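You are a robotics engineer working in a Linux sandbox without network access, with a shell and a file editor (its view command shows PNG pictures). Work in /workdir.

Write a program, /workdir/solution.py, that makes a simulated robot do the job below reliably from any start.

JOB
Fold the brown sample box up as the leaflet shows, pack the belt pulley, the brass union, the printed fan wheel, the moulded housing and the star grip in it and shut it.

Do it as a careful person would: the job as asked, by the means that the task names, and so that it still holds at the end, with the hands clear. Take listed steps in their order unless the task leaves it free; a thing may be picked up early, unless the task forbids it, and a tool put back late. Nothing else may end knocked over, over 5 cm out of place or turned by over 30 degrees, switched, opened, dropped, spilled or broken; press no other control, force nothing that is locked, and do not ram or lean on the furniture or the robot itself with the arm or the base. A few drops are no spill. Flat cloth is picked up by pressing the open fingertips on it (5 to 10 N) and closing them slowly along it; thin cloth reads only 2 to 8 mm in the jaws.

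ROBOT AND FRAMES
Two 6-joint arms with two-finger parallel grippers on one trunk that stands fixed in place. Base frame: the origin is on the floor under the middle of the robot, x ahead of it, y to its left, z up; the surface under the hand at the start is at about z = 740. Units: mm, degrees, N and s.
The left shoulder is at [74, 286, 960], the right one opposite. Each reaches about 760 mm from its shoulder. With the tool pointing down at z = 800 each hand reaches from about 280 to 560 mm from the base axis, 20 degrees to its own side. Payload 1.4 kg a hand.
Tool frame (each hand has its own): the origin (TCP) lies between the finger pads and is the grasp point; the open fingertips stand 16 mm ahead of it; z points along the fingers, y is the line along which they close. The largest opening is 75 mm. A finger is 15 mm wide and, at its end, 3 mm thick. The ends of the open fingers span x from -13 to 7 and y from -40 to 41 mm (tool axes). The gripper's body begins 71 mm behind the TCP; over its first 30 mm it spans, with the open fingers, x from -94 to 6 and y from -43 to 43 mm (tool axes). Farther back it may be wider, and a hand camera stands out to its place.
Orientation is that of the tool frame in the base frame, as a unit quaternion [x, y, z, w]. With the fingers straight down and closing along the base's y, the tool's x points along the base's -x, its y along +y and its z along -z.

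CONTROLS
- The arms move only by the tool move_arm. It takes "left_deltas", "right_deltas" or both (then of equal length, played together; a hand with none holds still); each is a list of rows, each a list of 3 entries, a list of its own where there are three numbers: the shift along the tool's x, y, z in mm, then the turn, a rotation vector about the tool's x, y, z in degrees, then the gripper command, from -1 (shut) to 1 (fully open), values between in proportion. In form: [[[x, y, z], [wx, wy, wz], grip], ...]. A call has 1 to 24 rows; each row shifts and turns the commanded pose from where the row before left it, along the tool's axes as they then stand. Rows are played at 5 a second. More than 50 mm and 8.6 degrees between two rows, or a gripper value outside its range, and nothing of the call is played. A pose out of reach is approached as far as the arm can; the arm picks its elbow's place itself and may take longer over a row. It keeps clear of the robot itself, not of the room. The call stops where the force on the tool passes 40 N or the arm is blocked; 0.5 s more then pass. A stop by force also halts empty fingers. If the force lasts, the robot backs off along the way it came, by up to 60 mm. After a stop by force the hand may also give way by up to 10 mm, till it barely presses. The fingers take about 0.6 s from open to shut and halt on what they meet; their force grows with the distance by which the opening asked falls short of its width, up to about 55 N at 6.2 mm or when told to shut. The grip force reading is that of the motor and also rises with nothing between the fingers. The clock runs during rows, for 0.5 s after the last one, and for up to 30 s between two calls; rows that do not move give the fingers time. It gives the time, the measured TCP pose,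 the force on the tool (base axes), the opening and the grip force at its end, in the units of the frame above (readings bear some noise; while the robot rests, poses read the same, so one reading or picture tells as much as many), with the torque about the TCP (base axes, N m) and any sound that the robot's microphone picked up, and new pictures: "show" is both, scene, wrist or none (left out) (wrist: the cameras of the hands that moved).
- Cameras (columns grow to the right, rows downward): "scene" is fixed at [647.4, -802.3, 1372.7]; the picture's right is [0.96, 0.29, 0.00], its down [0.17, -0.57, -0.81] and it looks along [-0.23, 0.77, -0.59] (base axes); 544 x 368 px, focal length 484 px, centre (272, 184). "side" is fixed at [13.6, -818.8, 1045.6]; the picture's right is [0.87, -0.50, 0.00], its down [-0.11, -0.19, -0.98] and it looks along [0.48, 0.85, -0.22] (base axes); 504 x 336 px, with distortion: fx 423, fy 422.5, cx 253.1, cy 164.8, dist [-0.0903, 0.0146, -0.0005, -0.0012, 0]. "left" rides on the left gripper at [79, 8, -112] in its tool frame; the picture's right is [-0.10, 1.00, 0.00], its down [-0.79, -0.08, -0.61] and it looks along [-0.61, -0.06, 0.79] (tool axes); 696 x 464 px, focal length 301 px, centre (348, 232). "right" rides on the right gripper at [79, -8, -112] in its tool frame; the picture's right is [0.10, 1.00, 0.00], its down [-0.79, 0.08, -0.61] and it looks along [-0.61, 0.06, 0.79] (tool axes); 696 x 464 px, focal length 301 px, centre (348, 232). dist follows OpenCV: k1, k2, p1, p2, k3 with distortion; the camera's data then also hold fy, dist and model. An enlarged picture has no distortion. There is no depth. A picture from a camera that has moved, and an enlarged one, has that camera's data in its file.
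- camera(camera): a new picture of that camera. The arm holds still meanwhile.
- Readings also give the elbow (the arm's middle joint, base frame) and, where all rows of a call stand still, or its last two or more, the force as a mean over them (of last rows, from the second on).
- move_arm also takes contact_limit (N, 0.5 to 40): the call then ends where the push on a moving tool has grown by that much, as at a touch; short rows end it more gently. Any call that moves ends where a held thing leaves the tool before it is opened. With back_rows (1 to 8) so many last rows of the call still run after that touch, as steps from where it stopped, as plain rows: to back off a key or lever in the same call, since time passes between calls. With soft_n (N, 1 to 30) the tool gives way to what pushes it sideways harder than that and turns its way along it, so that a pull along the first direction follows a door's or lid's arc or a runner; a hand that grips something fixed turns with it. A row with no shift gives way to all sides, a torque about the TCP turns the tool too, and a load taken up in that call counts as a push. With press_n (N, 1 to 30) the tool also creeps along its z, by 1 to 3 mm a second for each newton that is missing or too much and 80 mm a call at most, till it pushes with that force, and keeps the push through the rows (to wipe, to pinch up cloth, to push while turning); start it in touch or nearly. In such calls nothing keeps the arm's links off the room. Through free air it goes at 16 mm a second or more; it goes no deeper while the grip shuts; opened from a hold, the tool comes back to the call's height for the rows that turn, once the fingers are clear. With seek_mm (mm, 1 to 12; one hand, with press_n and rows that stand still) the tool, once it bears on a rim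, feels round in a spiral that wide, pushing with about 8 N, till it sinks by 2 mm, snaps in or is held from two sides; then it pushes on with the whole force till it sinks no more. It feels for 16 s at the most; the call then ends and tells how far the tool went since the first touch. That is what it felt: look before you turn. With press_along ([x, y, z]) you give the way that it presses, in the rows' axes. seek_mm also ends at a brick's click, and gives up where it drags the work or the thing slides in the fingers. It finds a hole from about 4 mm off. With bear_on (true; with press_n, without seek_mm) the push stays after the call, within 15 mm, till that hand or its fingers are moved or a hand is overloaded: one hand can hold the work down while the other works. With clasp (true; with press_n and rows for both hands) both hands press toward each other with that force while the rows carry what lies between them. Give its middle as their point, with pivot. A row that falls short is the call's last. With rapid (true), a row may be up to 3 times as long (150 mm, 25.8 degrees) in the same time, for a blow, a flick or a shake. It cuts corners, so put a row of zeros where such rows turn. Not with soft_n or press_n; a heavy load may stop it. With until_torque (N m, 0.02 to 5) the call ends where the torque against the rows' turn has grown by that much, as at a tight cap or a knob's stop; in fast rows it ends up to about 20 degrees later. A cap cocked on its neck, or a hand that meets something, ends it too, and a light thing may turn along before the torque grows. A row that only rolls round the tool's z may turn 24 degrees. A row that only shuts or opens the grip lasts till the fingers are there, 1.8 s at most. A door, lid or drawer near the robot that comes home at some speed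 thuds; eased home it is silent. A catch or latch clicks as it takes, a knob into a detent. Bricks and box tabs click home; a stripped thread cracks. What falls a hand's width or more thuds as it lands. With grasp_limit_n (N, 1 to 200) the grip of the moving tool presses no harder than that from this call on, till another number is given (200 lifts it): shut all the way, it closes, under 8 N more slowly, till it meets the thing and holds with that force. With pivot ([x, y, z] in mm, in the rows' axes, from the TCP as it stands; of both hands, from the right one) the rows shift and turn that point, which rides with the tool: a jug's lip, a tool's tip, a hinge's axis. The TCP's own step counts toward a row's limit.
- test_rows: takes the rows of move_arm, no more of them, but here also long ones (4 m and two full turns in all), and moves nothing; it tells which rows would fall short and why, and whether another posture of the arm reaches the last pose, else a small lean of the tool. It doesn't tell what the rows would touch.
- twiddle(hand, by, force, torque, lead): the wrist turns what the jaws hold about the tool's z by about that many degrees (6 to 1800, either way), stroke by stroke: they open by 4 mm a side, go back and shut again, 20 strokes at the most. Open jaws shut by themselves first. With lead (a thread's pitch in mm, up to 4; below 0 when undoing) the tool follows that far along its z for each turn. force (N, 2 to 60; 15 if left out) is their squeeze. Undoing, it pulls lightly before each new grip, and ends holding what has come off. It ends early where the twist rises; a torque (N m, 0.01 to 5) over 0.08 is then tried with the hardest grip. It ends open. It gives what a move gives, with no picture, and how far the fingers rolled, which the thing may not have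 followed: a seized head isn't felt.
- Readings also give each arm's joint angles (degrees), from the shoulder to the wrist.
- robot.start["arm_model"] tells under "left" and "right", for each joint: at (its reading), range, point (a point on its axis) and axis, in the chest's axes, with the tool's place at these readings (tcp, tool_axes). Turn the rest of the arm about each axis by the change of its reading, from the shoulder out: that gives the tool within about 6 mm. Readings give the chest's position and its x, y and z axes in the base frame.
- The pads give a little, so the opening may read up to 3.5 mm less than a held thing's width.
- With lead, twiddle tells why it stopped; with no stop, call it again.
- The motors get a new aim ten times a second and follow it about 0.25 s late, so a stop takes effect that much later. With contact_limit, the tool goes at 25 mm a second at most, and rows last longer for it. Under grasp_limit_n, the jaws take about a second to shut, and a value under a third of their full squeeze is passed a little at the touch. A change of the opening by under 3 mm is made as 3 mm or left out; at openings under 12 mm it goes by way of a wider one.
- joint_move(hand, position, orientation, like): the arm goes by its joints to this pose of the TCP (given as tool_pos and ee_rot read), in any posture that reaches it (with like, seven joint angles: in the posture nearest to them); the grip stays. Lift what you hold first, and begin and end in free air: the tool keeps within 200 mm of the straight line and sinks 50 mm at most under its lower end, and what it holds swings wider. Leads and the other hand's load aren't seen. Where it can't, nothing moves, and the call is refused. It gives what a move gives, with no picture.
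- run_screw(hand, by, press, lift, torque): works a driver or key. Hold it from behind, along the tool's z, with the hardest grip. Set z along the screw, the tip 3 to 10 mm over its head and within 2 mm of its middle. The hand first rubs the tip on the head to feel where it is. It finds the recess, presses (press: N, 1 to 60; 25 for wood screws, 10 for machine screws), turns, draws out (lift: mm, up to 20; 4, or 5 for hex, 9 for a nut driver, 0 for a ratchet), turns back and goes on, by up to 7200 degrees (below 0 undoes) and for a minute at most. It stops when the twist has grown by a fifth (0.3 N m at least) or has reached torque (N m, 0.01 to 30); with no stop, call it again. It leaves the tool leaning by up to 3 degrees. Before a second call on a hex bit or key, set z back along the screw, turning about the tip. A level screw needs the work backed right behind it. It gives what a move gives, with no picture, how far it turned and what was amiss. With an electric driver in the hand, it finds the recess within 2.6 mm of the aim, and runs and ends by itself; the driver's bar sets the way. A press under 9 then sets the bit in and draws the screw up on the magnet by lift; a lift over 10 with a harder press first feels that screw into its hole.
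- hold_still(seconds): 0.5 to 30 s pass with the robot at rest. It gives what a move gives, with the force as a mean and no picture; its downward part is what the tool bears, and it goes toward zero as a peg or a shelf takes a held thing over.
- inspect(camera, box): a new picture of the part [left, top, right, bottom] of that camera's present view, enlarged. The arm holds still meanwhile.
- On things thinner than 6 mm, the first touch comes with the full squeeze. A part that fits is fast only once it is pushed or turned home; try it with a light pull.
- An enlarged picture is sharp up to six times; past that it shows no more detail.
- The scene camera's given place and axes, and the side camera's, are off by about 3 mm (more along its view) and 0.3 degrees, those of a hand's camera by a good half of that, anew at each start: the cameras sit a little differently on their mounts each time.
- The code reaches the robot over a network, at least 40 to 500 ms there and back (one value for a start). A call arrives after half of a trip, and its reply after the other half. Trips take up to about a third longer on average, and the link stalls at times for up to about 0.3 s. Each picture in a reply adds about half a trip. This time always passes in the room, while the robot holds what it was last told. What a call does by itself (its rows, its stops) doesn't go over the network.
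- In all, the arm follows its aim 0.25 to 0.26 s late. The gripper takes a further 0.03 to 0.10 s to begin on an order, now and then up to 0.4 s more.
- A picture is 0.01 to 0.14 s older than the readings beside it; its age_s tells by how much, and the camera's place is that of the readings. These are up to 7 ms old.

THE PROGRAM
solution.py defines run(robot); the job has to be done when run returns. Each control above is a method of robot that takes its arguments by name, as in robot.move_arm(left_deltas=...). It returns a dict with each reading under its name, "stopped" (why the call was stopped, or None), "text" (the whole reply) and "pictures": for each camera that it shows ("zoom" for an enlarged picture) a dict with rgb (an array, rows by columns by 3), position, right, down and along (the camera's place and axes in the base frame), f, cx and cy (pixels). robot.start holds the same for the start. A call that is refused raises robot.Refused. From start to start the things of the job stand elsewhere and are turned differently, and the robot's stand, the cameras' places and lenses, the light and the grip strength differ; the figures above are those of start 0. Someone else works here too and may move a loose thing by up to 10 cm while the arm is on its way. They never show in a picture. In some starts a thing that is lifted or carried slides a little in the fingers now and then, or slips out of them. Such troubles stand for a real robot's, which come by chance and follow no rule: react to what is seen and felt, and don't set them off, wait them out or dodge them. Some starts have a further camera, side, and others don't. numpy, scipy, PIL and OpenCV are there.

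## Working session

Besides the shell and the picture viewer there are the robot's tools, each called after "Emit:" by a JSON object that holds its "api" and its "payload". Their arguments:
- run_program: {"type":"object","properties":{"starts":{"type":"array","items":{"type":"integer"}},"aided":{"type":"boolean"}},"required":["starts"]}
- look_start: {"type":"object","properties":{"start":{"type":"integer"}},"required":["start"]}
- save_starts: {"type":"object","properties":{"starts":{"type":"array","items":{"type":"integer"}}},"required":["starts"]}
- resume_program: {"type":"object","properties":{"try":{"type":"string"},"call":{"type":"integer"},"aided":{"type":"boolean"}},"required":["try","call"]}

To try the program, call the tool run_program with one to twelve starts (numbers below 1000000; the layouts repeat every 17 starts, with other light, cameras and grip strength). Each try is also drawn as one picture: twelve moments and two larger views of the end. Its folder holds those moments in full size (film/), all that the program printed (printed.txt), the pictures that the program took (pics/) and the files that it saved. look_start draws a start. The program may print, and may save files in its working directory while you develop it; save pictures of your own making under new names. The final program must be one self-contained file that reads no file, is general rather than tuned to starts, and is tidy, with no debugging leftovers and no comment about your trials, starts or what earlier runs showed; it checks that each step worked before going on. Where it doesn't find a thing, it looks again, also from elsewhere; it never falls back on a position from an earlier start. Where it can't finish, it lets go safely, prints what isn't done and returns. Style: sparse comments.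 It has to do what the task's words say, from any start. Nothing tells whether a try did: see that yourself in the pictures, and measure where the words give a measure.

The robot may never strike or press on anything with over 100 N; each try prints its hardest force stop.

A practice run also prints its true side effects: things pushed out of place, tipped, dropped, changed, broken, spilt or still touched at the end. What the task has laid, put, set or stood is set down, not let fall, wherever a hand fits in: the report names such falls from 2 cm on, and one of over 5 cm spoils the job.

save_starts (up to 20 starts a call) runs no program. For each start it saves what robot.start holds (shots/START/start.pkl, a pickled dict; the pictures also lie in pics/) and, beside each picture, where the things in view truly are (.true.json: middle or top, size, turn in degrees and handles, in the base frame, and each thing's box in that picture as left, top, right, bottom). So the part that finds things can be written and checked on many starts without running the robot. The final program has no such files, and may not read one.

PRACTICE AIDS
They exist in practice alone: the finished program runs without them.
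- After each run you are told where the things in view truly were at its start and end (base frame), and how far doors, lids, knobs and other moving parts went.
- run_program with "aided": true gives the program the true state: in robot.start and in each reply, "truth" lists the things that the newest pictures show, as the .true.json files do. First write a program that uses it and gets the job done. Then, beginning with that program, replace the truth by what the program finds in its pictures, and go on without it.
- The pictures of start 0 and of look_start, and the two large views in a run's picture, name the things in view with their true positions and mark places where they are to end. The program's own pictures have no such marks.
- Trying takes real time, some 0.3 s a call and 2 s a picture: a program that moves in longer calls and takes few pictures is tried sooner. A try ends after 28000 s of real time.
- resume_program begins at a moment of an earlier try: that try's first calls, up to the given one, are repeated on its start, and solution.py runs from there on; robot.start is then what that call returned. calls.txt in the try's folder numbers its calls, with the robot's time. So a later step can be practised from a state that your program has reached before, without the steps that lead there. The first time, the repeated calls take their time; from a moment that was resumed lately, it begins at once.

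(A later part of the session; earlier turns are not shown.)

```bash
cd /workdir && sed -n 1,400p src/f_job.py
```

```text
# ---------------------------------------------------------------- the job

def touching(R, F, r, s, length, half=200, apart=0, y=0):
    """The pose, and the tool point, at which the finger at y touches the outside of the flap F with its tip at (r, s)."""
    points = finger_points(2 * abs(y))
    points = points[points[:, 1] * y >= 0]
    M = pose(R, at(F, [r, s, 0]) - R @ (TIP + Y * y))
    P = at(inv(F) @ M, points)
    i = np.argmax(np.where((P[:, 0] < length) & (abs(P[:, 1]) < half), P[:, 2], -np.inf))
    return pose(None, -F[:3, 2] * (P[i, 2] + HALF_CARD + apart)) @ M, points[i]


def facing(z, x):
    return hand((0, 0, 0), z, x)[:3, :3]


def inward(k, dip):
    """Fingers pointing from that hand's side toward the middle, the camera toward the robot."""
    return facing(lean(-90 * SIGN[k], dip), -X)


def tip_at(R, p, width=0, push=(0, 0, 0), pt=TIP, **more):
    return Way(pose(R, p - R @ pt), width, push, pt, **more)


def spoke(k, angle):
    return A([0, SIGN[k] * cos(angle), sin(angle)])


def wing_grip(k, angle, width=0, r=18, lift=0, **more):
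    """A grip on a wing of the lid, as if the lid lay flat."""
    p = A([188, 86 * SIGN[k], HALF_CARD]) + r * spoke(k, angle) + lift * spoke(k, angle + 90)
    return tip_at(facing(X * sin(10) - spoke(k, angle) * cos(10), -X), p, width, **more)


def wing_push(k, angle, force, dip=72, width=22, r=29, **more):
    """The outer finger pushing on a wing of the lid, as if the lid lay flat."""
    p = at(wing_grip(k, angle, 0, r, -HALF_CARD).M, TIP)
    pad = A([0, width / 2 * SIGN[k], 16])
    return tip_at(wing_grip(k, dip).M[:3, :3], p, width, spoke(k, angle + 90) * force, pad, **more)


def legs(*steps):
    return {k: [step[k] for step in steps] for k in steps[0]}


class Job:
    def __init__(self, robot):
        self.robot = robot
        self.world = World(TABLE)
        self.hands = Hands(robot, self.world)
        self.home = pose(None, (402, 0, TABLE))
        self.views, self.agreed, self.done = {}, {}, set()
        self.spots = [(-22, 50), (-22, -50), (-22, 0), (30, 25), (30, -25)]

    def go(self, plan, frame=None, **options):
        B = self.world.box() if frame is None else frame
        plan = {k: [w.seen_from(B) for w in (ways if isinstance(ways, list) else [ways])] for k, ways in plan.items()}
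        audit(self, plan)  #D
        if not self.hands.move(plan, **options):
            raise Failed('the arm was stopped')
        if options.get('look'):
            for k in plan:
                self.look(k)

    def track(self, *steps):
        """Goes step by step, making up for what the soft arms have given way."""
        lead = dict.fromkeys(steps[0], np.zeros(3))
        for step in steps:
            self.go({k: way.shifted(lead[k]) for k, way in step.items()}, rest=1)
            for k, way in step.items():
                lag = at(way.M, way.pt) - at(self.here(k).M, way.pt)
                lead[k] = np.clip(lead[k] + .8 * lag, -20, 20)

    def travel(self, plan, ceiling=75, frame=None, **options):
        """Takes the hands over the box, and round each other, to these ways."""
        B = self.world.box() if frame is None else frame
        starts = {k: self.hands.where(k) for k in SIGN}
        ends = {k: plan[k].seen_from(B) if k in plan else Way(starts[k]) for k in SIGN}
        rim = self.world.rim()

        def between(k, t, out):
            q = ik(k, starts[k])[0] * (1 - t) + ik(k, ends[k].M)[0] * t
            p = at(starts[k], TIP) * (1 - t) + at(ends[k].M, TIP) * t
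            if k in plan:
                p[1] += SIGN[k] * out * sin(180 * t)
                below = rim[np.linalg.norm(rim[:, :2] - p[:2], axis=1) < 50, 2]
                p[2] = max(p[2], TABLE + ceiling, below.max(initial=0) + 18)
            way = tip_at(fk(k, q)[:3, :3], p, ends[k].width if t else None, speed=40)
            home = unit([60 - p[0], 300 * SIGN[k] - p[1], 0])
            return way.shifted(home * max(0, 6 - 1.1 * ik(k, way.M)[1]))
        for out in range(0, 151, 30):
            gaps = [gap(*(between(k, t, out).M for k in SIGN)) for t in np.linspace(0, 1, 13)]
            if min(gaps[1:-1]) > min(35, gaps[0], gaps[-1]) - 1:
                break
        ways = {k: [between(k, t, out) for t in (0, .25, .5, .75, 1)] + [ends[k]] for k in plan}
        for k in self.hands.lost & set(plan):
            self.go({k: ways[k][0]}, np.eye(4), carrying=options.get('carrying', False))
            self.hands.resync(k)
        self.go(ways, np.eye(4), **options)

    def look(self, k):
        view = self.views[k] = self.hands.view(k)
        before = spy_look(self, view)  #D
        if self.hands.reply[k + '_width'] > 74:
            self.world.fit_mount(view)
        votes = self.world.update(view)
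        self.agreed[k] = agrees(votes)
        spy_looked(self, view, before, votes)  #D

    def arrive(self, plan, **options):
        """Travels there and makes sure that the box is as believed."""
        for _ in range(2):
            B = self.world.box()
            self.travel(plan, look=True, **options)
            check(any(self.agreed[k] for k in plan), 'the box is not as expected')
            if apart(B, self.world.box()) < 15:
                break

    def holds_card(self, k):
        check(1 < self.hands.reply[k + '_width'] < 14, 'the card is not between the fingers')

    def here(self, k):
        return Way(inv(self.world.box()) @ self.hands.where(k))

    def flap(self, name, angle):
        return flap_frame(name, {**self.world.angles(), name: angle})

    def survey(self, stations):
        frame = pose(None, np.clip(self.world.box()[:3, 3], [340, -70, 0], [450, 70, 2000]))
        for p, z, x in stations:
            self.go({k: Way(hand(A(p) * [1, s, 1], z * [1, s, 1], A(x) * [1, s, 1]), 75, swing=True, speed=40)
                     for k, s in SIGN.items()}, frame, look=True)

    def parts_seen(self, k):
        view = self.views[k]
        C = self.world.camera(view)
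        box = view.silhouette(inv(C) @ self.world.box(), folded(self.world.angles()))
        return find_parts(view.pic, C, self.world.box()[2, 3], cv2.dilate(box, np.ones((9, 9))) > 0)

    def find_box(self, mm, deg, *hands):
        pic = self.robot.camera(camera='scene')['pictures']['scene']
        shots = [(pic, camera_pose(pic))] + [(self.views[k].pic, self.world.camera(self.views[k])) for k in hands]
        self.world.place(search_box(shots, self.world.angles(), self.world.box(), mm, deg))
        self.world.loosen(15, 4)

    def calibrate(self):
        self.world.place(self.home)
        self.find_box(260, 60)
        self.survey([([-60, 150, 170], lean(-20, 85), [-1, .3, 0]), ([-20, 150, 110], lean(-80, 60), [0, 1, 0]),
                     ([-20, 145, 130], lean(0, 72), [-.25, 1, 0]), ([0, 110, 90], lean(-60, 70), [-.2, -1, 0])])
        check(all(self.agreed.values()), 'the box was not found')
        rep(self, 'calibrated')  #D

    def withdraw(self):
        """Eases both hands, lets go and draws them up and away."""
        self.hands.limit = 200
        for _ in range(3):
            ways = {k: Way(self.hands.where(k), speed=10) for k in SIGN}
            wide = {k: min(75, self.hands.reply[k + '_width'] + 14 * (self.hands.reply[k + '_width'] > 1)) for k in SIGN}
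            out = {k: w.shifted(-35 * w.M[:3, 2] * (w.M[2, 3] < TABLE + 150), width=wide[k]) for k, w in ways.items()}
            if self.hands.move({k: [w, w.but(width=wide[k]), w.but(width=wide[k]), out[k]] for k, w in ways.items()}):
                break
        self.hands.lost = set(SIGN)
        self.travel({k: self.station(k, 290, 290) for k in SIGN}, 150, np.eye(4))

    def recover(self):
        """After a mishap: finds the box and its creases anew, and puts it back in its place."""
        self.withdraw()
        self.world.loosen(15, 5)
        self.scan(*SIGN, x=340, y=230)
        if not all(self.agreed.values()):
            self.find_box(130, 40, *SIGN)
        self.overlook()
        rep(self, 'recovered')  #D
        if not self.at_home(20, 7):
            self.clear()
            self.straighten()

    def station(self, k, x, y):
        return Way(hand([x, y * SIGN[k], 900], lean(-90 * SIGN[k], 85), -X + Y * SIGN[k] * .3), 75, swing=True, speed=40)

    def scan(self, *hands, x=290, y=290):
        """Looks down on the table beside the box."""
        self.go({k: self.station(k, x, y) for k in hands}, np.eye(4), look=True)

    def clear(self):
        """Moves the parts that lie where the hands will work farther out."""
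        self.scan(*SIGN, y=230)
        for k, s in SIGN.items():
            for _ in range(5):
                parts = self.parts_seen(k)
                self.scan(k, x=390, y=230)
                parts += [p for p in self.parts_seen(k) if all(np.linalg.norm(p.mean(0) - q.mean(0)) > 25 for q in parts)]
                near = [p for p in parts if 0 < p[:, 1].mean() * s < 205 and self.within_reach(k, p)]
                print('parts', *[I(p.mean(0)) + ',' for p in parts])  #D
                if not near:
                    break
                others = [p for p in parts if p is not near[0]]
                way = self.pick(k, near[0], others)
                if way:
                    self.set_aside(k, way, others)
                self.scan(k, y=230)
            self.scan(k)

    def set_aside(self, k, way, others):
        taken = np.vstack([self.world.rim()[:, :2]] + others)
        spots = np.mgrid[290:500:10, 230:400:10].reshape(2, -1).T * [1, SIGN[k]]
        shifts = [A([*d, 0]) for d in spots[cdist(spots, taken).min(1) > 52] - at(way.M, TIP)[:2]]
        goal = way.shifted(min(shifts, key=lambda d: np.linalg.norm(d) - 10 * min(room(k, way.shifted(d).M) - 8, 0)))
        self.go({k: goal.shifted(Z * 26, speed=20)}, np.eye(4), carrying=True)
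        self.set_down(k, goal.shifted(Z * -.5), np.eye(4))

    def at_home(self, mm, deg):
        D = inv(self.home) @ self.world.box()
        return np.linalg.norm(D[:2, 3]) < mm and abs(turn_of(D)[2]) < deg

    def straighten(self):
        """Slides the box, under two fingertips, to where both hands can work on it."""
        for _ in range(4):
            if self.at_home(8, 2.5):
                return
            u = np.clip(370 - self.world.box()[0, 3], -45, 45)
            spots = {k: A([u, s * (110 if self.world.angle(f'{k} side') < 4 else 55), 2.8]) for k, s in SIGN.items()}
            self.arrive({k: tip_at(inward(k, 65), p + Z * 60) for k, p in spots.items()})
            B = inv(self.home) @ self.world.box()
            self.world.place(self.home)

            def ways(t, up=0, press=0, drag=0, **more):
                return {k: tip_at(inward(k, 65), at(blend(B, np.eye(4), t, np.zeros(3)), p) + Z * up, 0,
                                  unit(p - at(B, p) + 1e-6) * drag - Z * press, speed=10, **more) for k, p in spots.items()}
            self.go(legs(ways(0, 20), ways(0), ways(0, 0, 6)))
            self.track(*[ways(t, 0, 6, 1.8) for t in (.4, .8, 1, 1)])
            self.go(legs(ways(1, 0, 6), ways(1), ways(1, 30)))
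            self.world.loosen(12, 5)
            self.overlook()
            rep(self, f'straight {I(self.world.x[36:42])}')  #D
        check(self.at_home(15, 5), 'the box would not slide to its place')

    def hold(self, k, u, v, push=(0, 0, -15), dip=52, R=None):
        """Ways that put a fingertip on flat card and press it to the table."""
        R, p = inward(k, dip) if R is None else R, A([u, v, 4.4])
        return [tip_at(R, p + Z * 55), tip_at(R, p, speed=10), tip_at(R, p, push=push, speed=10)]

    def let_up(self, k, rise=45):
        way = self.here(k)
        return [way.but(speed=8), way.shifted(Z * 12, speed=5), way.shifted(Z * rise)]

    def tip_by_edge(self, k):
        """Lifts the blank by the friction of one pad on its edge, till the far side wall keeps a bend."""
        o, s = OTHER[k], SIGN[k]
        R = inward(k, 83)
        pad = A([0, 35 * np.sign(R[1, 1] * s), 16])
        crease = A([30, -s * 91.3, HALF_CARD])

        def edge(angle, out=0, up=0, press=0, down=0, **more):
            T = rot(X, s * angle)
            lift = (.2 + 1.3 * min(angle / 12, 1)) * (press > 0) - down
            return tip_at(R, crease + T @ [0, s * (228.2 + out), up - HALF_CARD], 70, T @ [0, -s * press, lift], pad, **more)
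        hold = self.hold(o, 30, -s * 116, (0, s, -17))
        self.arrive({o: hold[0], k: edge(0, 8, 30)})
        self.go({o: hold[1:], k: edge(0, 8, 30)})
        for press in (7.5, 7.5, 8.5, 6, 7.5):
            self.go({k: [edge(0, 7, 6, speed=15), edge(0, 7, down=2, speed=5)]})
            self.go({k: edge(0, press=press, down=2, speed=8), o: hold[2].but(push=(0, (press - 3.5) * s, -17))}, rest=1)
            rep(self, 'in', k, pad)  #D
            self.go({k: [edge(0, press=press, speed=5)] + [edge(a, press=press, speed=v) for a, v in ((2, 5), (12, 14), (24, 14), (36, 14))]})
            rep(self, 'top', k, pad, [f'{o} side', f'{o} wing'], zoom=([0, 0, 50], 330))  #D
            if at(self.here(k).M, pad)[1] * s > 76:
                break
            self.go({k: [edge(36, 25), edge(0, 14, 40)], o: hold[2]})
        else:
            raise Failed('the blank keeps slipping off the finger')
        self.go({k: [edge(22, press=4, speed=12), edge(13, press=4, down=1.3, speed=12), edge(12, speed=8), edge(12, 12, speed=8)], o: hold[2]})
        self.go({o: self.let_up(o), k: edge(12, 20, 20)})
        self.world.loosen(4, 2)
        self.world.expect(f'{o} side', 12, 5)
        self.world.expect(f'{o} wing', 3, 3)
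        rep(self, 'set', names=[f'{o} side', f'{o} wing'])  #D

    def sweep_side(self, k, top=150):
        o, s, name = OTHER[k], SIGN[k], f'{k} side'

        def under(angle, gap=0, force=4, **more):
            dip = np.interp(angle, [15, 90, 150], [55, 78, 88])
            F = self.flap(name, angle)
            M, pt = touching(inward(k, dip), F, np.interp(angle, [15, 60], [41, 36]), 0, 45.6, apart=gap)
            slant = max(0, dip - 4 - angle)
            push = rot(X, s * slant) @ F[:3, 2] * force / cos(slant)
            return Way(pose(None, Z * max(0, 2 - at(M, TIP)[2])) @ M, 0, push, pt, **more)
        hold = self.hold(o, 0, -s * 15, (0, s * 1.5, -16))
        self.arrive({o: hold[0], k: tip_at(inward(k, 55), [0, s * 150, 40])})
        start = self.world.angle(name)
        self.go({o: hold[1:], k: [tip_at(inward(k, 55), [0, s * 144, 10], speed=10), tip_at(inward(k, 55), [0, s * 144, 2], push=-Z, speed=6)]})
        self.go({k: under(start, force=0, speed=5).but(push=-Z)}, rest=1)
        rep(self, 'under', k, names=[name], zoom=([0, s * 130, 10], 90))  #D
        self.go({k: [under(a, speed=6) for a in np.linspace(start + 4, 60, 5)]})
        rep(self, 'a60', k, names=[name])  #D
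        self.go({k: [under(a, force=3.5, speed=8) for a in np.linspace(75, top, 7)]}, rest=2)
        rep(self, f'a{top}', k, names=[name], zoom=([0, s * 70, 10], 150))  #D
        folded_over = at(self.here(k).M, TIP)[2] > 20
        self.go({k: [under(a, force=0, speed=15) for a in (130, 110, 90, 70)] + [under(70, 5, 0).shifted(Z * 50)]})
        self.go({o: self.let_up(o)})
        self.world.loosen(3, 2)
        self.world.expect(name, 72 if folded_over else start, 4 if folded_over else 15)
        rep(self, 'rest', names=[name])  #D
        check(folded_over, 'the finger missed the wall')

    def tip_by_wall(self, k, name, hold, top=34, u=20, rake=15):
        """Lifts the box by a side wall till the flap that the other hand holds down keeps a bend."""
        o, wall = OTHER[k], f'{k} side'
        axis, point = CREASES[name]

        def grip(angle=0, width=0, out=0, force=0, **more):
            F = self.flap(wall, self.world.angle(wall))
            M = hand(at(F, [22 + out, 0, 0]) + X * u, X * sin(rake) - F[:3, 0] * cos(rake), -X)
            D = about(axis, -angle, point)
            lever = at(D @ M, TIP) - point
            lift = np.cross(lever, axis)
            return Way(D @ M, width, lift * force * 260 / (lift @ lift), **more)
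        self.arrive({o: hold[0], k: grip(0, 40, 50)})
        self.go({o: hold[1:], k: [grip(0, 40, speed=12), grip(0, 40)]})
        self.go({k: grip()}, rest=2)
        self.holds_card(k)
        self.go({k: [grip(a * top, force=1, speed=8) for a in (.35, .7, 1)]})
        rep(self, 'top', k, names=[name, wall], zoom=([0, 0, 50], 330))  #D
        self.holds_card(k)
        self.go({k: grip(.55 * top, speed=8)})
        self.go({o: self.let_up(o)})
        self.go({k: [grip(0, speed=8), grip(0), grip(0, 40), grip(0, 40), grip(0, 40, 55)]})
        self.world.loosen(4, 2)
        self.world.expect(name, .55 * (top - 12), 4)
        rep(self, 'set', names=[name, wall])  #D

    def raise_side(self, k):
        name = f'{k} side'
        if self.world.angle(name) < 15 and k == 'left':
            self.tip_by_edge('right')
        elif self.world.angle(name) < 15:
            self.tip_by_wall('left', name, self.hold(k, 20, -116))
        self.sweep_side(k)

    def turn_ear(self, k, end):
        name = f'{k} {end} ear'
        first, top, rest = (30, 114, 58) if end == 'front' else (0, 138, 73)

        def grip(angle, width=0, out=0, **more):
            F = self.flap(name, angle)
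            up = F[:3, 1] * np.sign(F[2, 1])
            return Way(hand(at(F, [42, 0, 0]) + up * (out - 4), -up, -F[:3, 0]), width, **more)
        self.travel({k: grip(first, 60, 50)})
        self.go({k: [grip(first, 60, speed=12), grip(first)]}, rest=1)
        rep(self, f'{end} ear', k, names=[name, f'{k} side'])  #D
        self.go({k: [grip(a, speed=14) for a in np.linspace(first, top, 6)[1:]]}, rest=1)
        rep(self, 'top', k, names=[name, f'{k} side'], zoom=([0, SIGN[k] * 70, 20], 200))  #D
        self.holds_card(k)
        self.go({k: [grip(a, speed=15) for a in np.linspace(top, rest, 4)[1:]] + [grip(rest, 24), grip(rest, 24), grip(rest, 24, 50)]})
        self.world.expect(name, rest, 5)
        rep(self, 'rest', names=[name, f'{k} side'])  #D

    def fold_ears(self, k):
        o, s = OTHER[k], SIGN[k]
        hold = self.hold(o, -20, -s * 25, (0, 0, -10), 60)
        self.arrive({o: hold[0], k: tip_at(inward(k, 75), [-10, s * 120, 90], 75)})
        self.go({o: hold[1:]})
        for end in ('front', 'back'):
            if (k, end) not in self.done:
                self.turn_ear(k, end)
                self.done.add((k, end))
        self.go({o: self.let_up(o, 70)})

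    def roll_front(self):
        """Raises the front wall against the ears, rolls the inner wall over them and presses its tabs into the floor."""
        k, o = 'left', 'right'
        if self.world.angle('front') < 12:
            self.tip_by_wall(k, 'front', self.hold(o, -106, -22, (1, 0, -15), R=facing(lean(50, 68), -Y)), 50, 5, -14)
        R = facing(lean(-90, 81), Y)

        def rear(u, z, push=(0, 0), width=0, **more):
            """The finger on the box's side, with its tip at u, z."""
            return tip_at(R, A([u, 50, z]), width, [push[0], 0, push[1]], A([0, width / 2 * np.sign(R[0, 1]), 16]), **more)

        def edge(a, force=1.8, gap=0, **more):
            push = A([cos(8), sin(8)]) * force / sin(a + 8)
            return rear(-73.5 - gap - 98 * cos(a), 98 * sin(a) - np.interp(a, [40, 90], [12, 22]), push, **more)

        def over(b):
            n = A([cos(b), -sin(b)])
            u, z = A([-69, 46.9]) + 33 * A([sin(b), cos(b)]) - 2 * n
            return rear(u, z, 6 * n + [.8, 0], max(0, min(u + 80, b)), speed=6)

        def hook(a, force=0, clear=0, **more):
            width = np.interp(a, [40, 70], [75, 30])
            return tip_at(R, A([-69.5 - clear - 95 * cos(a), np.interp(a, [30, 70], [20, 45]), 95 * sin(a) - 9]), width, A([cos(15), 0, sin(15)]) * force / sin(a + 15),
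                          A([0, -width / 2 * np.sign(R[0, 1]), 16]), **more)

        def side(angle, width=0, out=0, push=(0, 0, 0), **more):
            F = self.flap('right side', angle)
```

```bash
cd /workdir && sed -n 400,745p src/f_job.py
```

```text
            F = self.flap('right side', angle)
            return Way(hand(at(F, [14 + out, 0, 0]) + X * 18, -F[:3, 0], -X), width, push, **more)
        lean_out = self.world.angle('right side')
        hold = [side(lean_out, 30, 60), side(lean_out, 30, speed=12), side(lean_out), side(lean_out), side(lean_out, push=[-1, 0, -12])]
        self.arrive({o: hold[0], k: rear(-85, 110, width=75)})
        start = self.world.angle('front')
        self.go({o: hold[1:], k: [hook(start, 0, 7).shifted(Z * 30)]})
        rep(self, 'held', o, names=['front', 'right side', 'right front ear'])  #D
        self.holds_card(o)
        self.go({k: hook(start, 0, 7, speed=12)})
        self.go({k: [hook(start, 1.5, speed=5)] + [hook(a, 1.9, speed=8) for a in np.linspace(start + 8, 82, 6)]})
        rep(self, 'hooked', k, names=['front', 'top'])  #D
        self.go({k: [hook(60, speed=15), hook(40, speed=15), hook(40, 0, 5).shifted(Z * 25), edge(40, 0, 8).shifted(Z * 25)]}, rest=1)
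        rep(self, 'let go', k, names=['front', 'top'])  #D
        self.go({k: [edge(40, 0, 8, speed=12), edge(40, 1, speed=5)] + [edge(a, speed=8) for a in np.linspace(50, 90, 5)]})
        self.go({o: side(90, push=[-1, 0, -12], speed=8)})
        names = ['front', 'top', 'inner', 'left front ear', 'left side', 'right front ear', 'right side']  #D
        rep(self, 'up', k, names=names)  #D
        for b in (30, 60, 90):
            self.go({k: [over(b - 15), over(b)]})
            rep(self, f'b{b}', k, names=names, zoom=([-60, 0, 40], 220))  #D
        for _ in range(6):
            self.go({k: [rear(-38, 38, [.5, -7], 40, speed=4), rear(-39, 28, [0, -6], 34, speed=4)]}, rest=1)
            rep(self, 'z28', k, names=names, zoom=([-60, 0, 40], 220))  #D
            if at(self.here(k).M, TIP)[2] < 36:
                break
            self.go({k: rear(-38, 45, [1, -3], 42, speed=5)}, rest=5)
            rep(self, 'eased', k, names=names)  #D
        self.go({k: rear(-41, 14, [0, -4], 30, speed=5)})
        rep(self, 'z14', k, names=names, zoom=([-60, 0, 40], 220))  #D
        wall = tip_at(R, A([-65.6, 50, 14]), push=-2 * Z)
        self.go({k: [rear(-71 + w, 14, [0, -2], w, speed=3) for w in (20, 10)] + [wall]}, rest=2)
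        rep(self, 'shut', k, names=names, zoom=([-60, 0, 40], 220))  #D
        self.holds_card(k)
        self.go({o: [side(90), side(90, 30), side(90, 30), side(90, 30, 60)]})
        clicks, spot = self.hands.clicks, at(self.here(k).M, TIP) * [1, 0, 0] + [0, -45, 50]
        for u in (0, 3, -3):
            press = [tip_at(inward(o, 50), spot + [u, 0, up], 0, -Z * f, speed=v) for up, f, v in ((14, 0, 20), (0, 0, 6), (0, 8, 6), (0, 21, 6))]
            self.go({o: press[:2]})
            self.hands.limit = 10
            self.go({o: press[2:], k: wall}, rest=3)
            rep(self, 'seat', o, names=names)  #D
            self.go({o: [press[1], press[0].but(speed=6)]})
            if self.hands.clicks > clicks:
                break
        self.hands.limit = 200
        self.go({k: [wall.but(width=36, push=np.zeros(3))] * 3})
        self.go({o: press[1:]}, rest=2)
        rep(self, 'seat', o, names=names)  #D
        self.go({o: [press[1], press[0], press[0].shifted([0, -40, 30])], k: [wall.but(width=36, push=np.zeros(3)).shifted(Z * z) for z in (0, 0, 60)]})
        rep(self, 'free', o, names=names)  #D
        for name, angle in (('front', 89.6), ('top', 85), ('inner', 94)):
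            self.world.expect(name, angle, 1.5)
        for name in ('left side', 'right side', 'left front ear', 'right front ear'):
            self.world.expect(name, 89.3, .7)
        self.world.loosen(6, 4)
        check(self.hands.clicks > clicks, 'the tabs did not click home')

    def overlook(self, *hands, u=0):
        self.world.loosen(4, 2)
        self.arrive({k: tip_at(facing(lean(-90 * SIGN[k], 78), [-1, .6 * SIGN[k], 0]), [u + 25, 105 * SIGN[k], 100], 75)
                     for k in hands or SIGN})

    def clasp(self, k, width=0, out=0, push=(0, 0, 0), **more):
        """A grip on the double front wall, the hand leaning out to its side."""
        R = facing(lean(-90 * SIGN[k], 48), Y * SIGN[k])
        return tip_at(R, A([-65.6, 54 * SIGN[k], 28 + out]), width, push, **more)

    def take_hold(self, k, others={}):
        self.travel({k: self.clasp(k, 40, 42), **others})
        self.go({k: [self.clasp(k, 40, speed=15), self.clasp(k), self.clasp(k), self.clasp(k, push=(0, 0, -10))]})
        self.holds_card(k)

    def let_go(self, k):
        self.go({k: [self.clasp(k), self.clasp(k, 36), self.clasp(k, 36), self.clasp(k, 36, 45)]})

    def squeeze_ear(self, k):
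        """Folds a back ear flat against its side wall, so that it springs back to square."""
        s, name = SIGN[k], f'{k} back ear'

        def jaws(u, inner, outer=99, z=24, drag=0, **more):
            return tip_at(inward(k, 90), [u + 5, s * (inner + outer) / 2, z], outer - inner, (-drag, 0, 0), **more)
        self.travel({k: jaws(98, 55, z=65)})
        self.go({k: [jaws(98, 55, speed=15), jaws(66, 55, drag=.5, speed=8), jaws(42, 56, 96, drag=1, speed=8),
                     jaws(32, 66, 93, drag=1, speed=5), jaws(30, 82.7, 92.7, drag=.5)]}, rest=2)
        rep(self, 'ear flat', k, names=[name], zoom=([50, s * 70, 20], 160))  #D
        self.go({k: [jaws(32, 66, 95), jaws(45, 55, speed=10), jaws(76, 55, speed=10), jaws(76, 55, z=70)]})
        self.world.expect(name, 90, 2)
        rep(self, 'ear rest', k, names=[name])  #D

    def square_ears(self):
        k, o = 'right', 'left'

        def beside(k):
            return {k: tip_at(inward(k, 80), [30, 125 * SIGN[k], 95], 75)}
        self.overlook()
        self.take_hold(k, beside(o))
        self.home = pose(None, (340, 0, TABLE))
        self.go({k: [self.clasp(k), self.clasp(k, speed=12).moved(inv(self.world.box()) @ self.home)]}, rest=1)
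        self.world.place(self.home)
        self.overlook(o, u=20)
        self.go({k: self.clasp(k, push=(0, 0, -10))})
        self.squeeze_ear(o)
        self.let_go(k)
        self.take_hold(o, beside(k))
        self.overlook(k, u=20)
        self.squeeze_ear(k)

    def raise_back(self):
        k, o = 'right', 'left'
        s = SIGN[k]
        self.overlook(k, u=60)
        R = facing(lean(-55 * s, 38), lean(-145 * s, 0))

        def behind(back, lid=0, force=0, gap=0, tilt=0, **more):
            F = about(Y, -tilt, [-70, 0, 0]) @ flap_frame(f'{k} wing', {**self.world.angles(), 'back': back, 'lid': lid, f'{k} wing': 0})
            M, pt = touching(R, F, 14, -10 * s, 38.4, apart=gap)
            return Way(M, 0, (F[:3, 2] - .5 * s * Y) * force, pt, **more)
        under = behind(0, gap=15, tilt=20)
        self.travel({k: under.shifted([-10, 50 * s, 30])})
        self.go({o: self.clasp(o, speed=6).moved(about(Y, -20, [-70, 0, 0]))})
        self.go({k: [under.shifted([-10, 50 * s, 5], speed=12), under.but(speed=12)]})
        rep(self, 'under', k, names=['back', 'lid'], zoom=([120, 0, 40], 300))  #D
        self.go({o: [self.clasp(o, speed=6), self.clasp(o, push=(1, 0, -10))], k: behind(38, force=1.3, speed=8)})
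        self.go({k: [behind(a, 7, 1.4, speed=12) for a in (55, 70, 82, 90)] + [behind(90, 20, 2.2, speed=8)]}, rest=1)
        rep(self, 'back up', k, names=['back', 'lid', 'right back ear', 'left back ear'], zoom=([80, 0, 80], 300))  #D
        away = behind(38, 2, gap=12)
        self.go({k: [behind(75, 8, speed=15), behind(42, 2, speed=15), away, away.shifted([0, 60 * s, 10]), away.shifted([-70, 65 * s, 60])]})
        self.world.expect('back', 39, 5)
        self.world.expect('lid', 2, 2)
        rep(self, 'rest', k, names=['back', 'lid', 'right wing'], zoom=([120, 0, 90], 220))  #D

    def fold_tuck(self):
        """Lifts the lid on one finger till the tuck lies in line with the jaws, then pinches and turns it."""
        k, o = 'right', 'left'
        self.overlook(k, u=90)
        low = self.world.angle('back')

        def grip(back, angle, width=0, r=15, lift=0, **more):
            F = flap_frame('tuck', {**self.world.angles(), 'back': back, 'tuck': angle})
            return Way(hand(at(F, [r, 0, lift]) + Y * 50 * SIGN[k], -F[:3, 0] * cos(52) - Y * sin(52) * SIGN[k], -Y * SIGN[k]), width, **more)

        def under(t):
            back, angle, width = low + (68 - low) * t, first + (12 - first) * t, 68 - 44 * t
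            return grip(back, angle, width, 13, width / 2 - 38 * sin(angle) - 2, speed=14)
        first = next((a for a in range(40, 65, 4) if room(k, grip(low, a, 68, 52, -15).M) > 4), 65)
        self.travel({k: grip(low, first, 68, 52, -15)}, ceiling=150)
        self.go({k: [grip(low, first, 68, 13, -15, speed=12)] + [under(t) for t in (0, .33, .66, 1)]}, rest=2)
        rep(self, f'lifted {first}', k, names=['tuck', 'back', 'lid'], zoom=([120, 0, 90], 260))  #D
        self.go({k: grip(68, 12)}, rest=2)
        rep(self, 'pinched', k, names=['tuck', 'back', 'lid'], zoom=([120, 0, 90], 260))  #D
        self.holds_card(k)
        self.go({k: [grip(b, a, speed=20) for b, a in ((60, 35), (52, 58), (45, 82), (42, 106), (42, 130))]}, rest=1)
        rep(self, 'turned', k, names=['tuck', 'back', 'lid'], zoom=([120, 0, 90], 260))  #D
        self.holds_card(k)
        self.go({k: [grip(42, 100, speed=20), grip(42, 70, speed=20), grip(42, 70, 30), grip(42, 70, 30), grip(42, 70, 30, 55)]})
        self.world.expect('tuck', 69, 4)
        self.world.expect('back', 38, 4)
        self.let_go(o)

    def at_wings(self, down, way, *args, **more):
        """Both hands' ways at the wings, with the lid rocked that much of the way down to the table."""
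        D = blend(folded(self.world.angles())['lid'], np.eye(4), down, CREASES['back'][1])
        return {k: way(k, *args, **more).seen_from(D) for k in SIGN}

    def fold_wings(self):
        """Bends both wings up, rocks the lid on to the table and lays them flat, so that they spring back to square."""
        both, grip, push = self.at_wings, wing_grip, wing_push
        self.overlook(u=90)
        first = np.clip(min(self.world.angle(f'{k} wing') for k in SIGN), 36, 80)
        names = ['left wing', 'right wing', 'back', 'lid', 'tuck']  #D
        self.travel(both(0, grip, first, 60, 58, -15), ceiling=110)
        self.go(both(0, grip, first, 60, 16, -15, speed=12), rest=2)
        self.go(legs(both(0, grip, first, 30, 16, -8), both(0, grip, first)), rest=2)
        rep(self, 'pinched', 'left', names=names, zoom=([120, 0, 60], 260))  #D
        for k in SIGN:
            self.holds_card(k)
        self.go(legs(*[both(t, grip, first + (80 - first) * t, speed=15) for t in (.25, .5, .75, 1)]), rest=1)
        rep(self, 'rocked', 'left', names=names, zoom=([120, 0, 60], 260))  #D
        for k, hold in (('left', grip('right', 80, speed=8)), ('right', push('left', 174, 0))):
            s = SIGN[k]
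            self.go({OTHER[k]: hold.but(push=(0, 2.5 * s, -16)), k: push(k, 66, 2, 68, 14, speed=4)})
            self.track(*[{k: push(k, a, 5.8, speed=5)} for a in (80, 100, 120, 140)])
            self.go({k: [push(k, 158, 5.8, speed=5), push(k, 174, 12, speed=5)], OTHER[k]: hold.but(push=(0, s, -12))}, rest=2)
            rep(self, 'flat', k, names=names, zoom=([120, 0, 60], 260))  #D
        self.go(legs(*[both(1, push, a, f, speed=8) for a, f in ((160, 3), (130, 1.5), (105, .5), (90, 0))],
                     both(1, grip, 80, 22, 22, 4), both(1, grip, 80, 0, 22)), rest=2)
        self.go(legs(*[both(t, grip, 80, 0, 22, speed=15) for t in (.66, .33, 0)]), rest=1)
        rep(self, 'rocked back', 'left', names=names, zoom=([120, 0, 60], 260))  #D
        self.go(legs(both(0, grip, 80, 26, 22), both(0, grip, 80, 26, 22), both(0, grip, 80, 26, 62)))
        self.world.expect('back', self.world.angle('back') - 4, 3)
        for k in SIGN:
            self.world.expect(f'{k} wing', 82, 4)
        rep(self, 'rest', names=names, zoom=([120, 0, 60], 260))  #D

    def nudge_wings(self):
        """Leaves both wings leaning in, so that they will pass between the side walls."""
        def push(angle, force=0, r=20, **more):
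            return self.at_wings(0, wing_push, angle, force, 72, 0, r, **more)
        names = ['left wing', 'right wing', 'back', 'lid', 'tuck']  #D
        self.travel(push(66, r=56), ceiling=110)
        self.go(legs(push(45, speed=12), push(80, .6, speed=5), push(96, 1.5, speed=5), push(108, 2.2, speed=5)), rest=2)
        rep(self, 'nudged', 'left', names=names, zoom=([120, 0, 60], 260))  #D
        self.go(legs(push(100, .5, 36, speed=8), push(94, r=62)))
        self.world.expect('back', self.world.angle('back') - 2, 3)
        for k in SIGN:
            self.world.expect(f'{k} wing', 98, 4)

    def grasp(self, k, part, others):
        """The way to take a part across a narrow side, with room for the fingers and the arm."""
        options = []
        for azimuth in range(0, 360, 5):
            R = facing(-Z, lean(azimuth, 0))
            flat = part @ R[:2, :2]
            centre = R[:2, :2] @ (flat.min(0) + flat.max(0)) / 2
            width = np.ptp(flat[:, 1])
            way = tip_at(R, A([*centre, self.world.box()[2, 3] + 3.5]), min(75, width + 20))
            fingers = at(way.M, [[x, s * (way.width / 2 + 3), 16] for x in (5, -8, -20) for s in (1, -1)])[:, :2]
            clear = min([12] + [-cv2.pointPolygonTest(p, tuple(f), True) for p in others for f in fingers])
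            cost = width + abs(ik(k, way.M)[0][5] - 40) / 40 - clear - 3 * min(room(k, way.M) - 8, 0)
            options.append((cost - min(at(way.M, HULL)[:, 0].min() - 185, 0), way))
        return min(options, key=lambda option: option[0])[1]

    def pick(self, k, part, others):
        """The way in which the hand has taken the part, if it has come up with it."""
        for _ in range(3):
            way = self.grasp(k, part, others)
            self.travel({k: way.shifted(Z * 62, width=75)}, frame=np.eye(4), ceiling=70, look=True)
            seen = sorted(self.parts_seen(k), key=lambda p: np.linalg.norm(p.mean(0) - part.mean(0)))
            if not seen or not self.within_reach(k, seen[0]):
                return None
            moved, part, others = np.linalg.norm(seen[0].mean(0) - part.mean(0)), seen[0], seen[1:]
            if moved < 25:
                break
        way = self.grasp(k, part, others)
        self.go({k: [way.shifted(Z * 30), way.but(speed=10)]}, np.eye(4), rest=1)
        self.hands.squeeze(k, 25)
        rep(self, f'took {I(part.mean(0))} {way.width - 20:.0f}', k)  #D
        way = way.but(width=0)
        self.go({k: way.shifted(Z * 26, speed=20)}, np.eye(4), carrying=True)
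        if self.hands.reply[k + '_width'] > 10:
            return way
        self.go({k: way.shifted(Z * 70, width=75)}, np.eye(4))

    def within_reach(self, k, part):
        return part[:, 0].mean() > 180 and room(k, hand([*part.mean(0), 750], -Z, -X)) > 0

    def set_down(self, k, way, frame=None):
        width = self.hands.reply[k + '_width']
        self.go({k: [way.shifted(Z * 12, speed=12), way.but(speed=5, push=-2 * Z)]}, frame, rest=2, carrying=True)
        rep(self, 'put', k)  #D
        way = way.but(width=width + 9)
        self.go({k: [way.but(push=-2 * Z)] * 3 + [way, way.shifted(Z * 20, speed=10), way.shifted(Z * 62)]}, frame)
        self.hands.limit = 200

    def put(self, k):
        u, v = max(self.spots, key=lambda spot: spot[1] * SIGN[k])
        way = tip_at(facing(-Z, Y * SIGN[k]), A([u, v, 6.3]), 0)
        self.travel({k: way.shifted(Z * 58)}, ceiling=66, look=True, carrying=True)
        self.go({k: way.shifted(Z * 50)}, carrying=True)
        self.set_down(k, way)
        self.spots.remove((u, v))

    def pack(self):
        self.scan(*SIGN)
        for x, y in ((290, 290), (300, 400), (400, 260), (270, 200), (420, 420), (470, 250)):
            for k in SIGN:
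                for _ in range(5):
                    if not self.spots:
                        return
                    self.scan(k, x=x, y=y)
                    seen = self.parts_seen(k)
                    mine = [p for p in seen if self.within_reach(k, p) and p[:, 1].mean() * SIGN[k] > 0]
                    print('parts', *[I(p.mean(0)) + ',' for p in seen])  #D
                    if not mine:
                        break
                    if self.pick(k, mine[0], [p for p in seen if p is not mine[0]]):
                        self.put(k)
        check(not self.spots, 'not all parts were found')

    def shut(self):
        """One hand holds the tray; the other, astride the lid, swings it over and guides the tuck in."""
        k, o = 'right', 'left'
        s = SIGN[k]
        self.overlook(u=70)
        self.nudge_wings()
        self.overlook(u=70)
        rep(self, 'looked', 'left', names=['left wing', 'right wing', 'back'], zoom=([120, 0, 60], 260))  #D

        def astride(back, lid, force=0, gap=0, **more):
            azimuth, dip, roll, r, v = (np.interp(back + lid, [40, 100, 112, 150], values) for values in (
                [68, 90, 90, 90], [28, 52, 52, 52], [40, 0, 0, -12], [100, 94, 94, 97], [58, 58, 58, -52]))
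            z = lean(-s * azimuth, dip)
            R = facing(z, s * np.cross(lean(0, roll), z))
            F = flap_frame('lid', {**self.world.angles(), 'back': back, 'lid': lid})
            M, pt = touching(R, F, r, v * np.sign(F[1, 1]) * s, 127.5, 87.5, gap, 37.5 * np.sign(R[0, 1]))
            return Way(M, 75, F[:3, 2] * force, pt, **more)

        def shoehorn(u, z, roll, back, down):
            """The front pad's lower corner at u, z, while the rear finger bears on the lid."""
            R = facing(-Y * s * cos(52) - rot(Y, -roll) @ Z * sin(52), Y * s)
            corner = A([4, -37.5 * np.sign(R[0, 1]), 15])
            return tip_at(R, A([u, -52 * s, z]), 75, (back, 0, -down), corner, torque=Y * .075 * down, speed=4)

        def hold(push=(0, 0, 0), up=0):
            return tip_at(facing(lean(100 * s, 28), -X), A([-30, -s * (87.5 + up / 2), 47 + up]), 0, push, speed=8)
        start = astride(self.world.angle('back'), self.world.angle('lid'), gap=10)
        names = ['back', 'lid', 'tuck', 'left wing', 'right wing']  #D
        self.travel({k: start.shifted([-15, 45 * s, 15]), o: hold(up=20)}, ceiling=130)
        self.go({k: start.but(speed=12), o: [hold(), hold((1.5, 0, -14))]})
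        rep(self, 'astride', o, names=names, zoom=([120, 0, 60], 260))  #D
        self.go({k: [astride(a, 5, 1.3, speed=12) for a in (50, 65, 80, 90)] + [astride(90, 22, 2.2, speed=10)]})
        rep(self, 'upright', o, names=names)  #D
        self.go({k: [astride(90, a, 1.7, speed=10) for a in (35, 48, 60, 64)], o: hold((.5, .7 * s, -14))})
        rep(self, f'l64 {I(self.here(k).M[:3, 3] - astride(90, 64).M[:3, 3])}', o, names=names, zoom=([0, 0, 70], 260))  #D
        check(apart(self.here(k).M, astride(90, 64).M) < 24, 'the lid does not come down')

        def pads():
            corner = shoehorn(0, 0, 0, 0, 0).pt
            return at(self.here(k).M, [corner, corner * [1, -1, 1]])
        self.go({k: shoehorn(-84, 77, 12, 0, 2), o: hold((0, 0, -16))})
        for back in (.4, 1.3, 2.2, 3.1):
            self.go({k: shoehorn(-53, 65, 12, back, 2.5)}, rest=1)
            rep(self, f'push {back} {I(pads().ravel())}', k, names=names, zoom=([-20, 0, 60], 220))  #D
            if pads()[0, 0] > -56:
                break
        self.go({k: [shoehorn(-54, 58, 13, back - 2, 3.5), shoehorn(-53, 44, 13, -1.8, 5)]}, rest=1)
        rep(self, f'down {I(pads().ravel())}', k, names=names, zoom=([-20, 0, 60], 220))  #D
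        self.go({k: shoehorn(-65, 46, 10, -3.5, 3.5)}, rest=1)
        rep(self, f'forth {I(pads().ravel())}', k, names=names, zoom=([-20, 0, 60], 220))  #D
        self.go({k: [shoehorn(-68, 57, 0, -3, 3.5), shoehorn(-85, 60, -2, -2, 2.5)]}, rest=1)
        rep(self, f'off {I(pads().ravel())}', k, names=names, zoom=([-20, 0, 60], 220))  #D
        self.go({o: [hold(), hold(up=30), hold(up=70)], k: [shoehorn(-85, 63, -2, -1, 1), shoehorn(-88, 82, -2, 0, 0)]})
        rep(self, 'up', k, names=names, zoom=([-20, 0, 60], 220))  #D
        R, spot = facing(lean(-90 * s, 65), Y * s), A([-52, 0, 50])
        self.go({k: [tip_at(R, spot + Z * up, 26, -Z * f, speed=v) for up, f, v in ((35, 0, 15), (0, 3, 5), (0, 10, 4))]}, rest=2)
        rep(self, 'pressed', k, names=names, zoom=([-20, 0, 60], 220))  #D
        self.go({k: [tip_at(R, spot + Z * up, 26, speed=v) for up, v in ((2, 5), (14, 5), (60, 30))]})
        rep(self, 'free', k, names=names, zoom=([-20, 0, 60], 220))  #D

    def steps(self):
        return [('calibrate', self.calibrate), ('clear', self.clear), ('straighten', self.straighten),
                ('left side', lambda: self.raise_side('left')), ('right side', lambda: self.raise_side('right')),
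                ('left ears', lambda: self.fold_ears('left')), ('right ears', lambda: self.fold_ears('right')),
                ('front', self.roll_front), ('back ears', self.square_ears), ('back', self.raise_back),
                ('tuck', self.fold_tuck), ('wings', self.fold_wings), ('pack', self.pack), ('shut', self.shut)]
```

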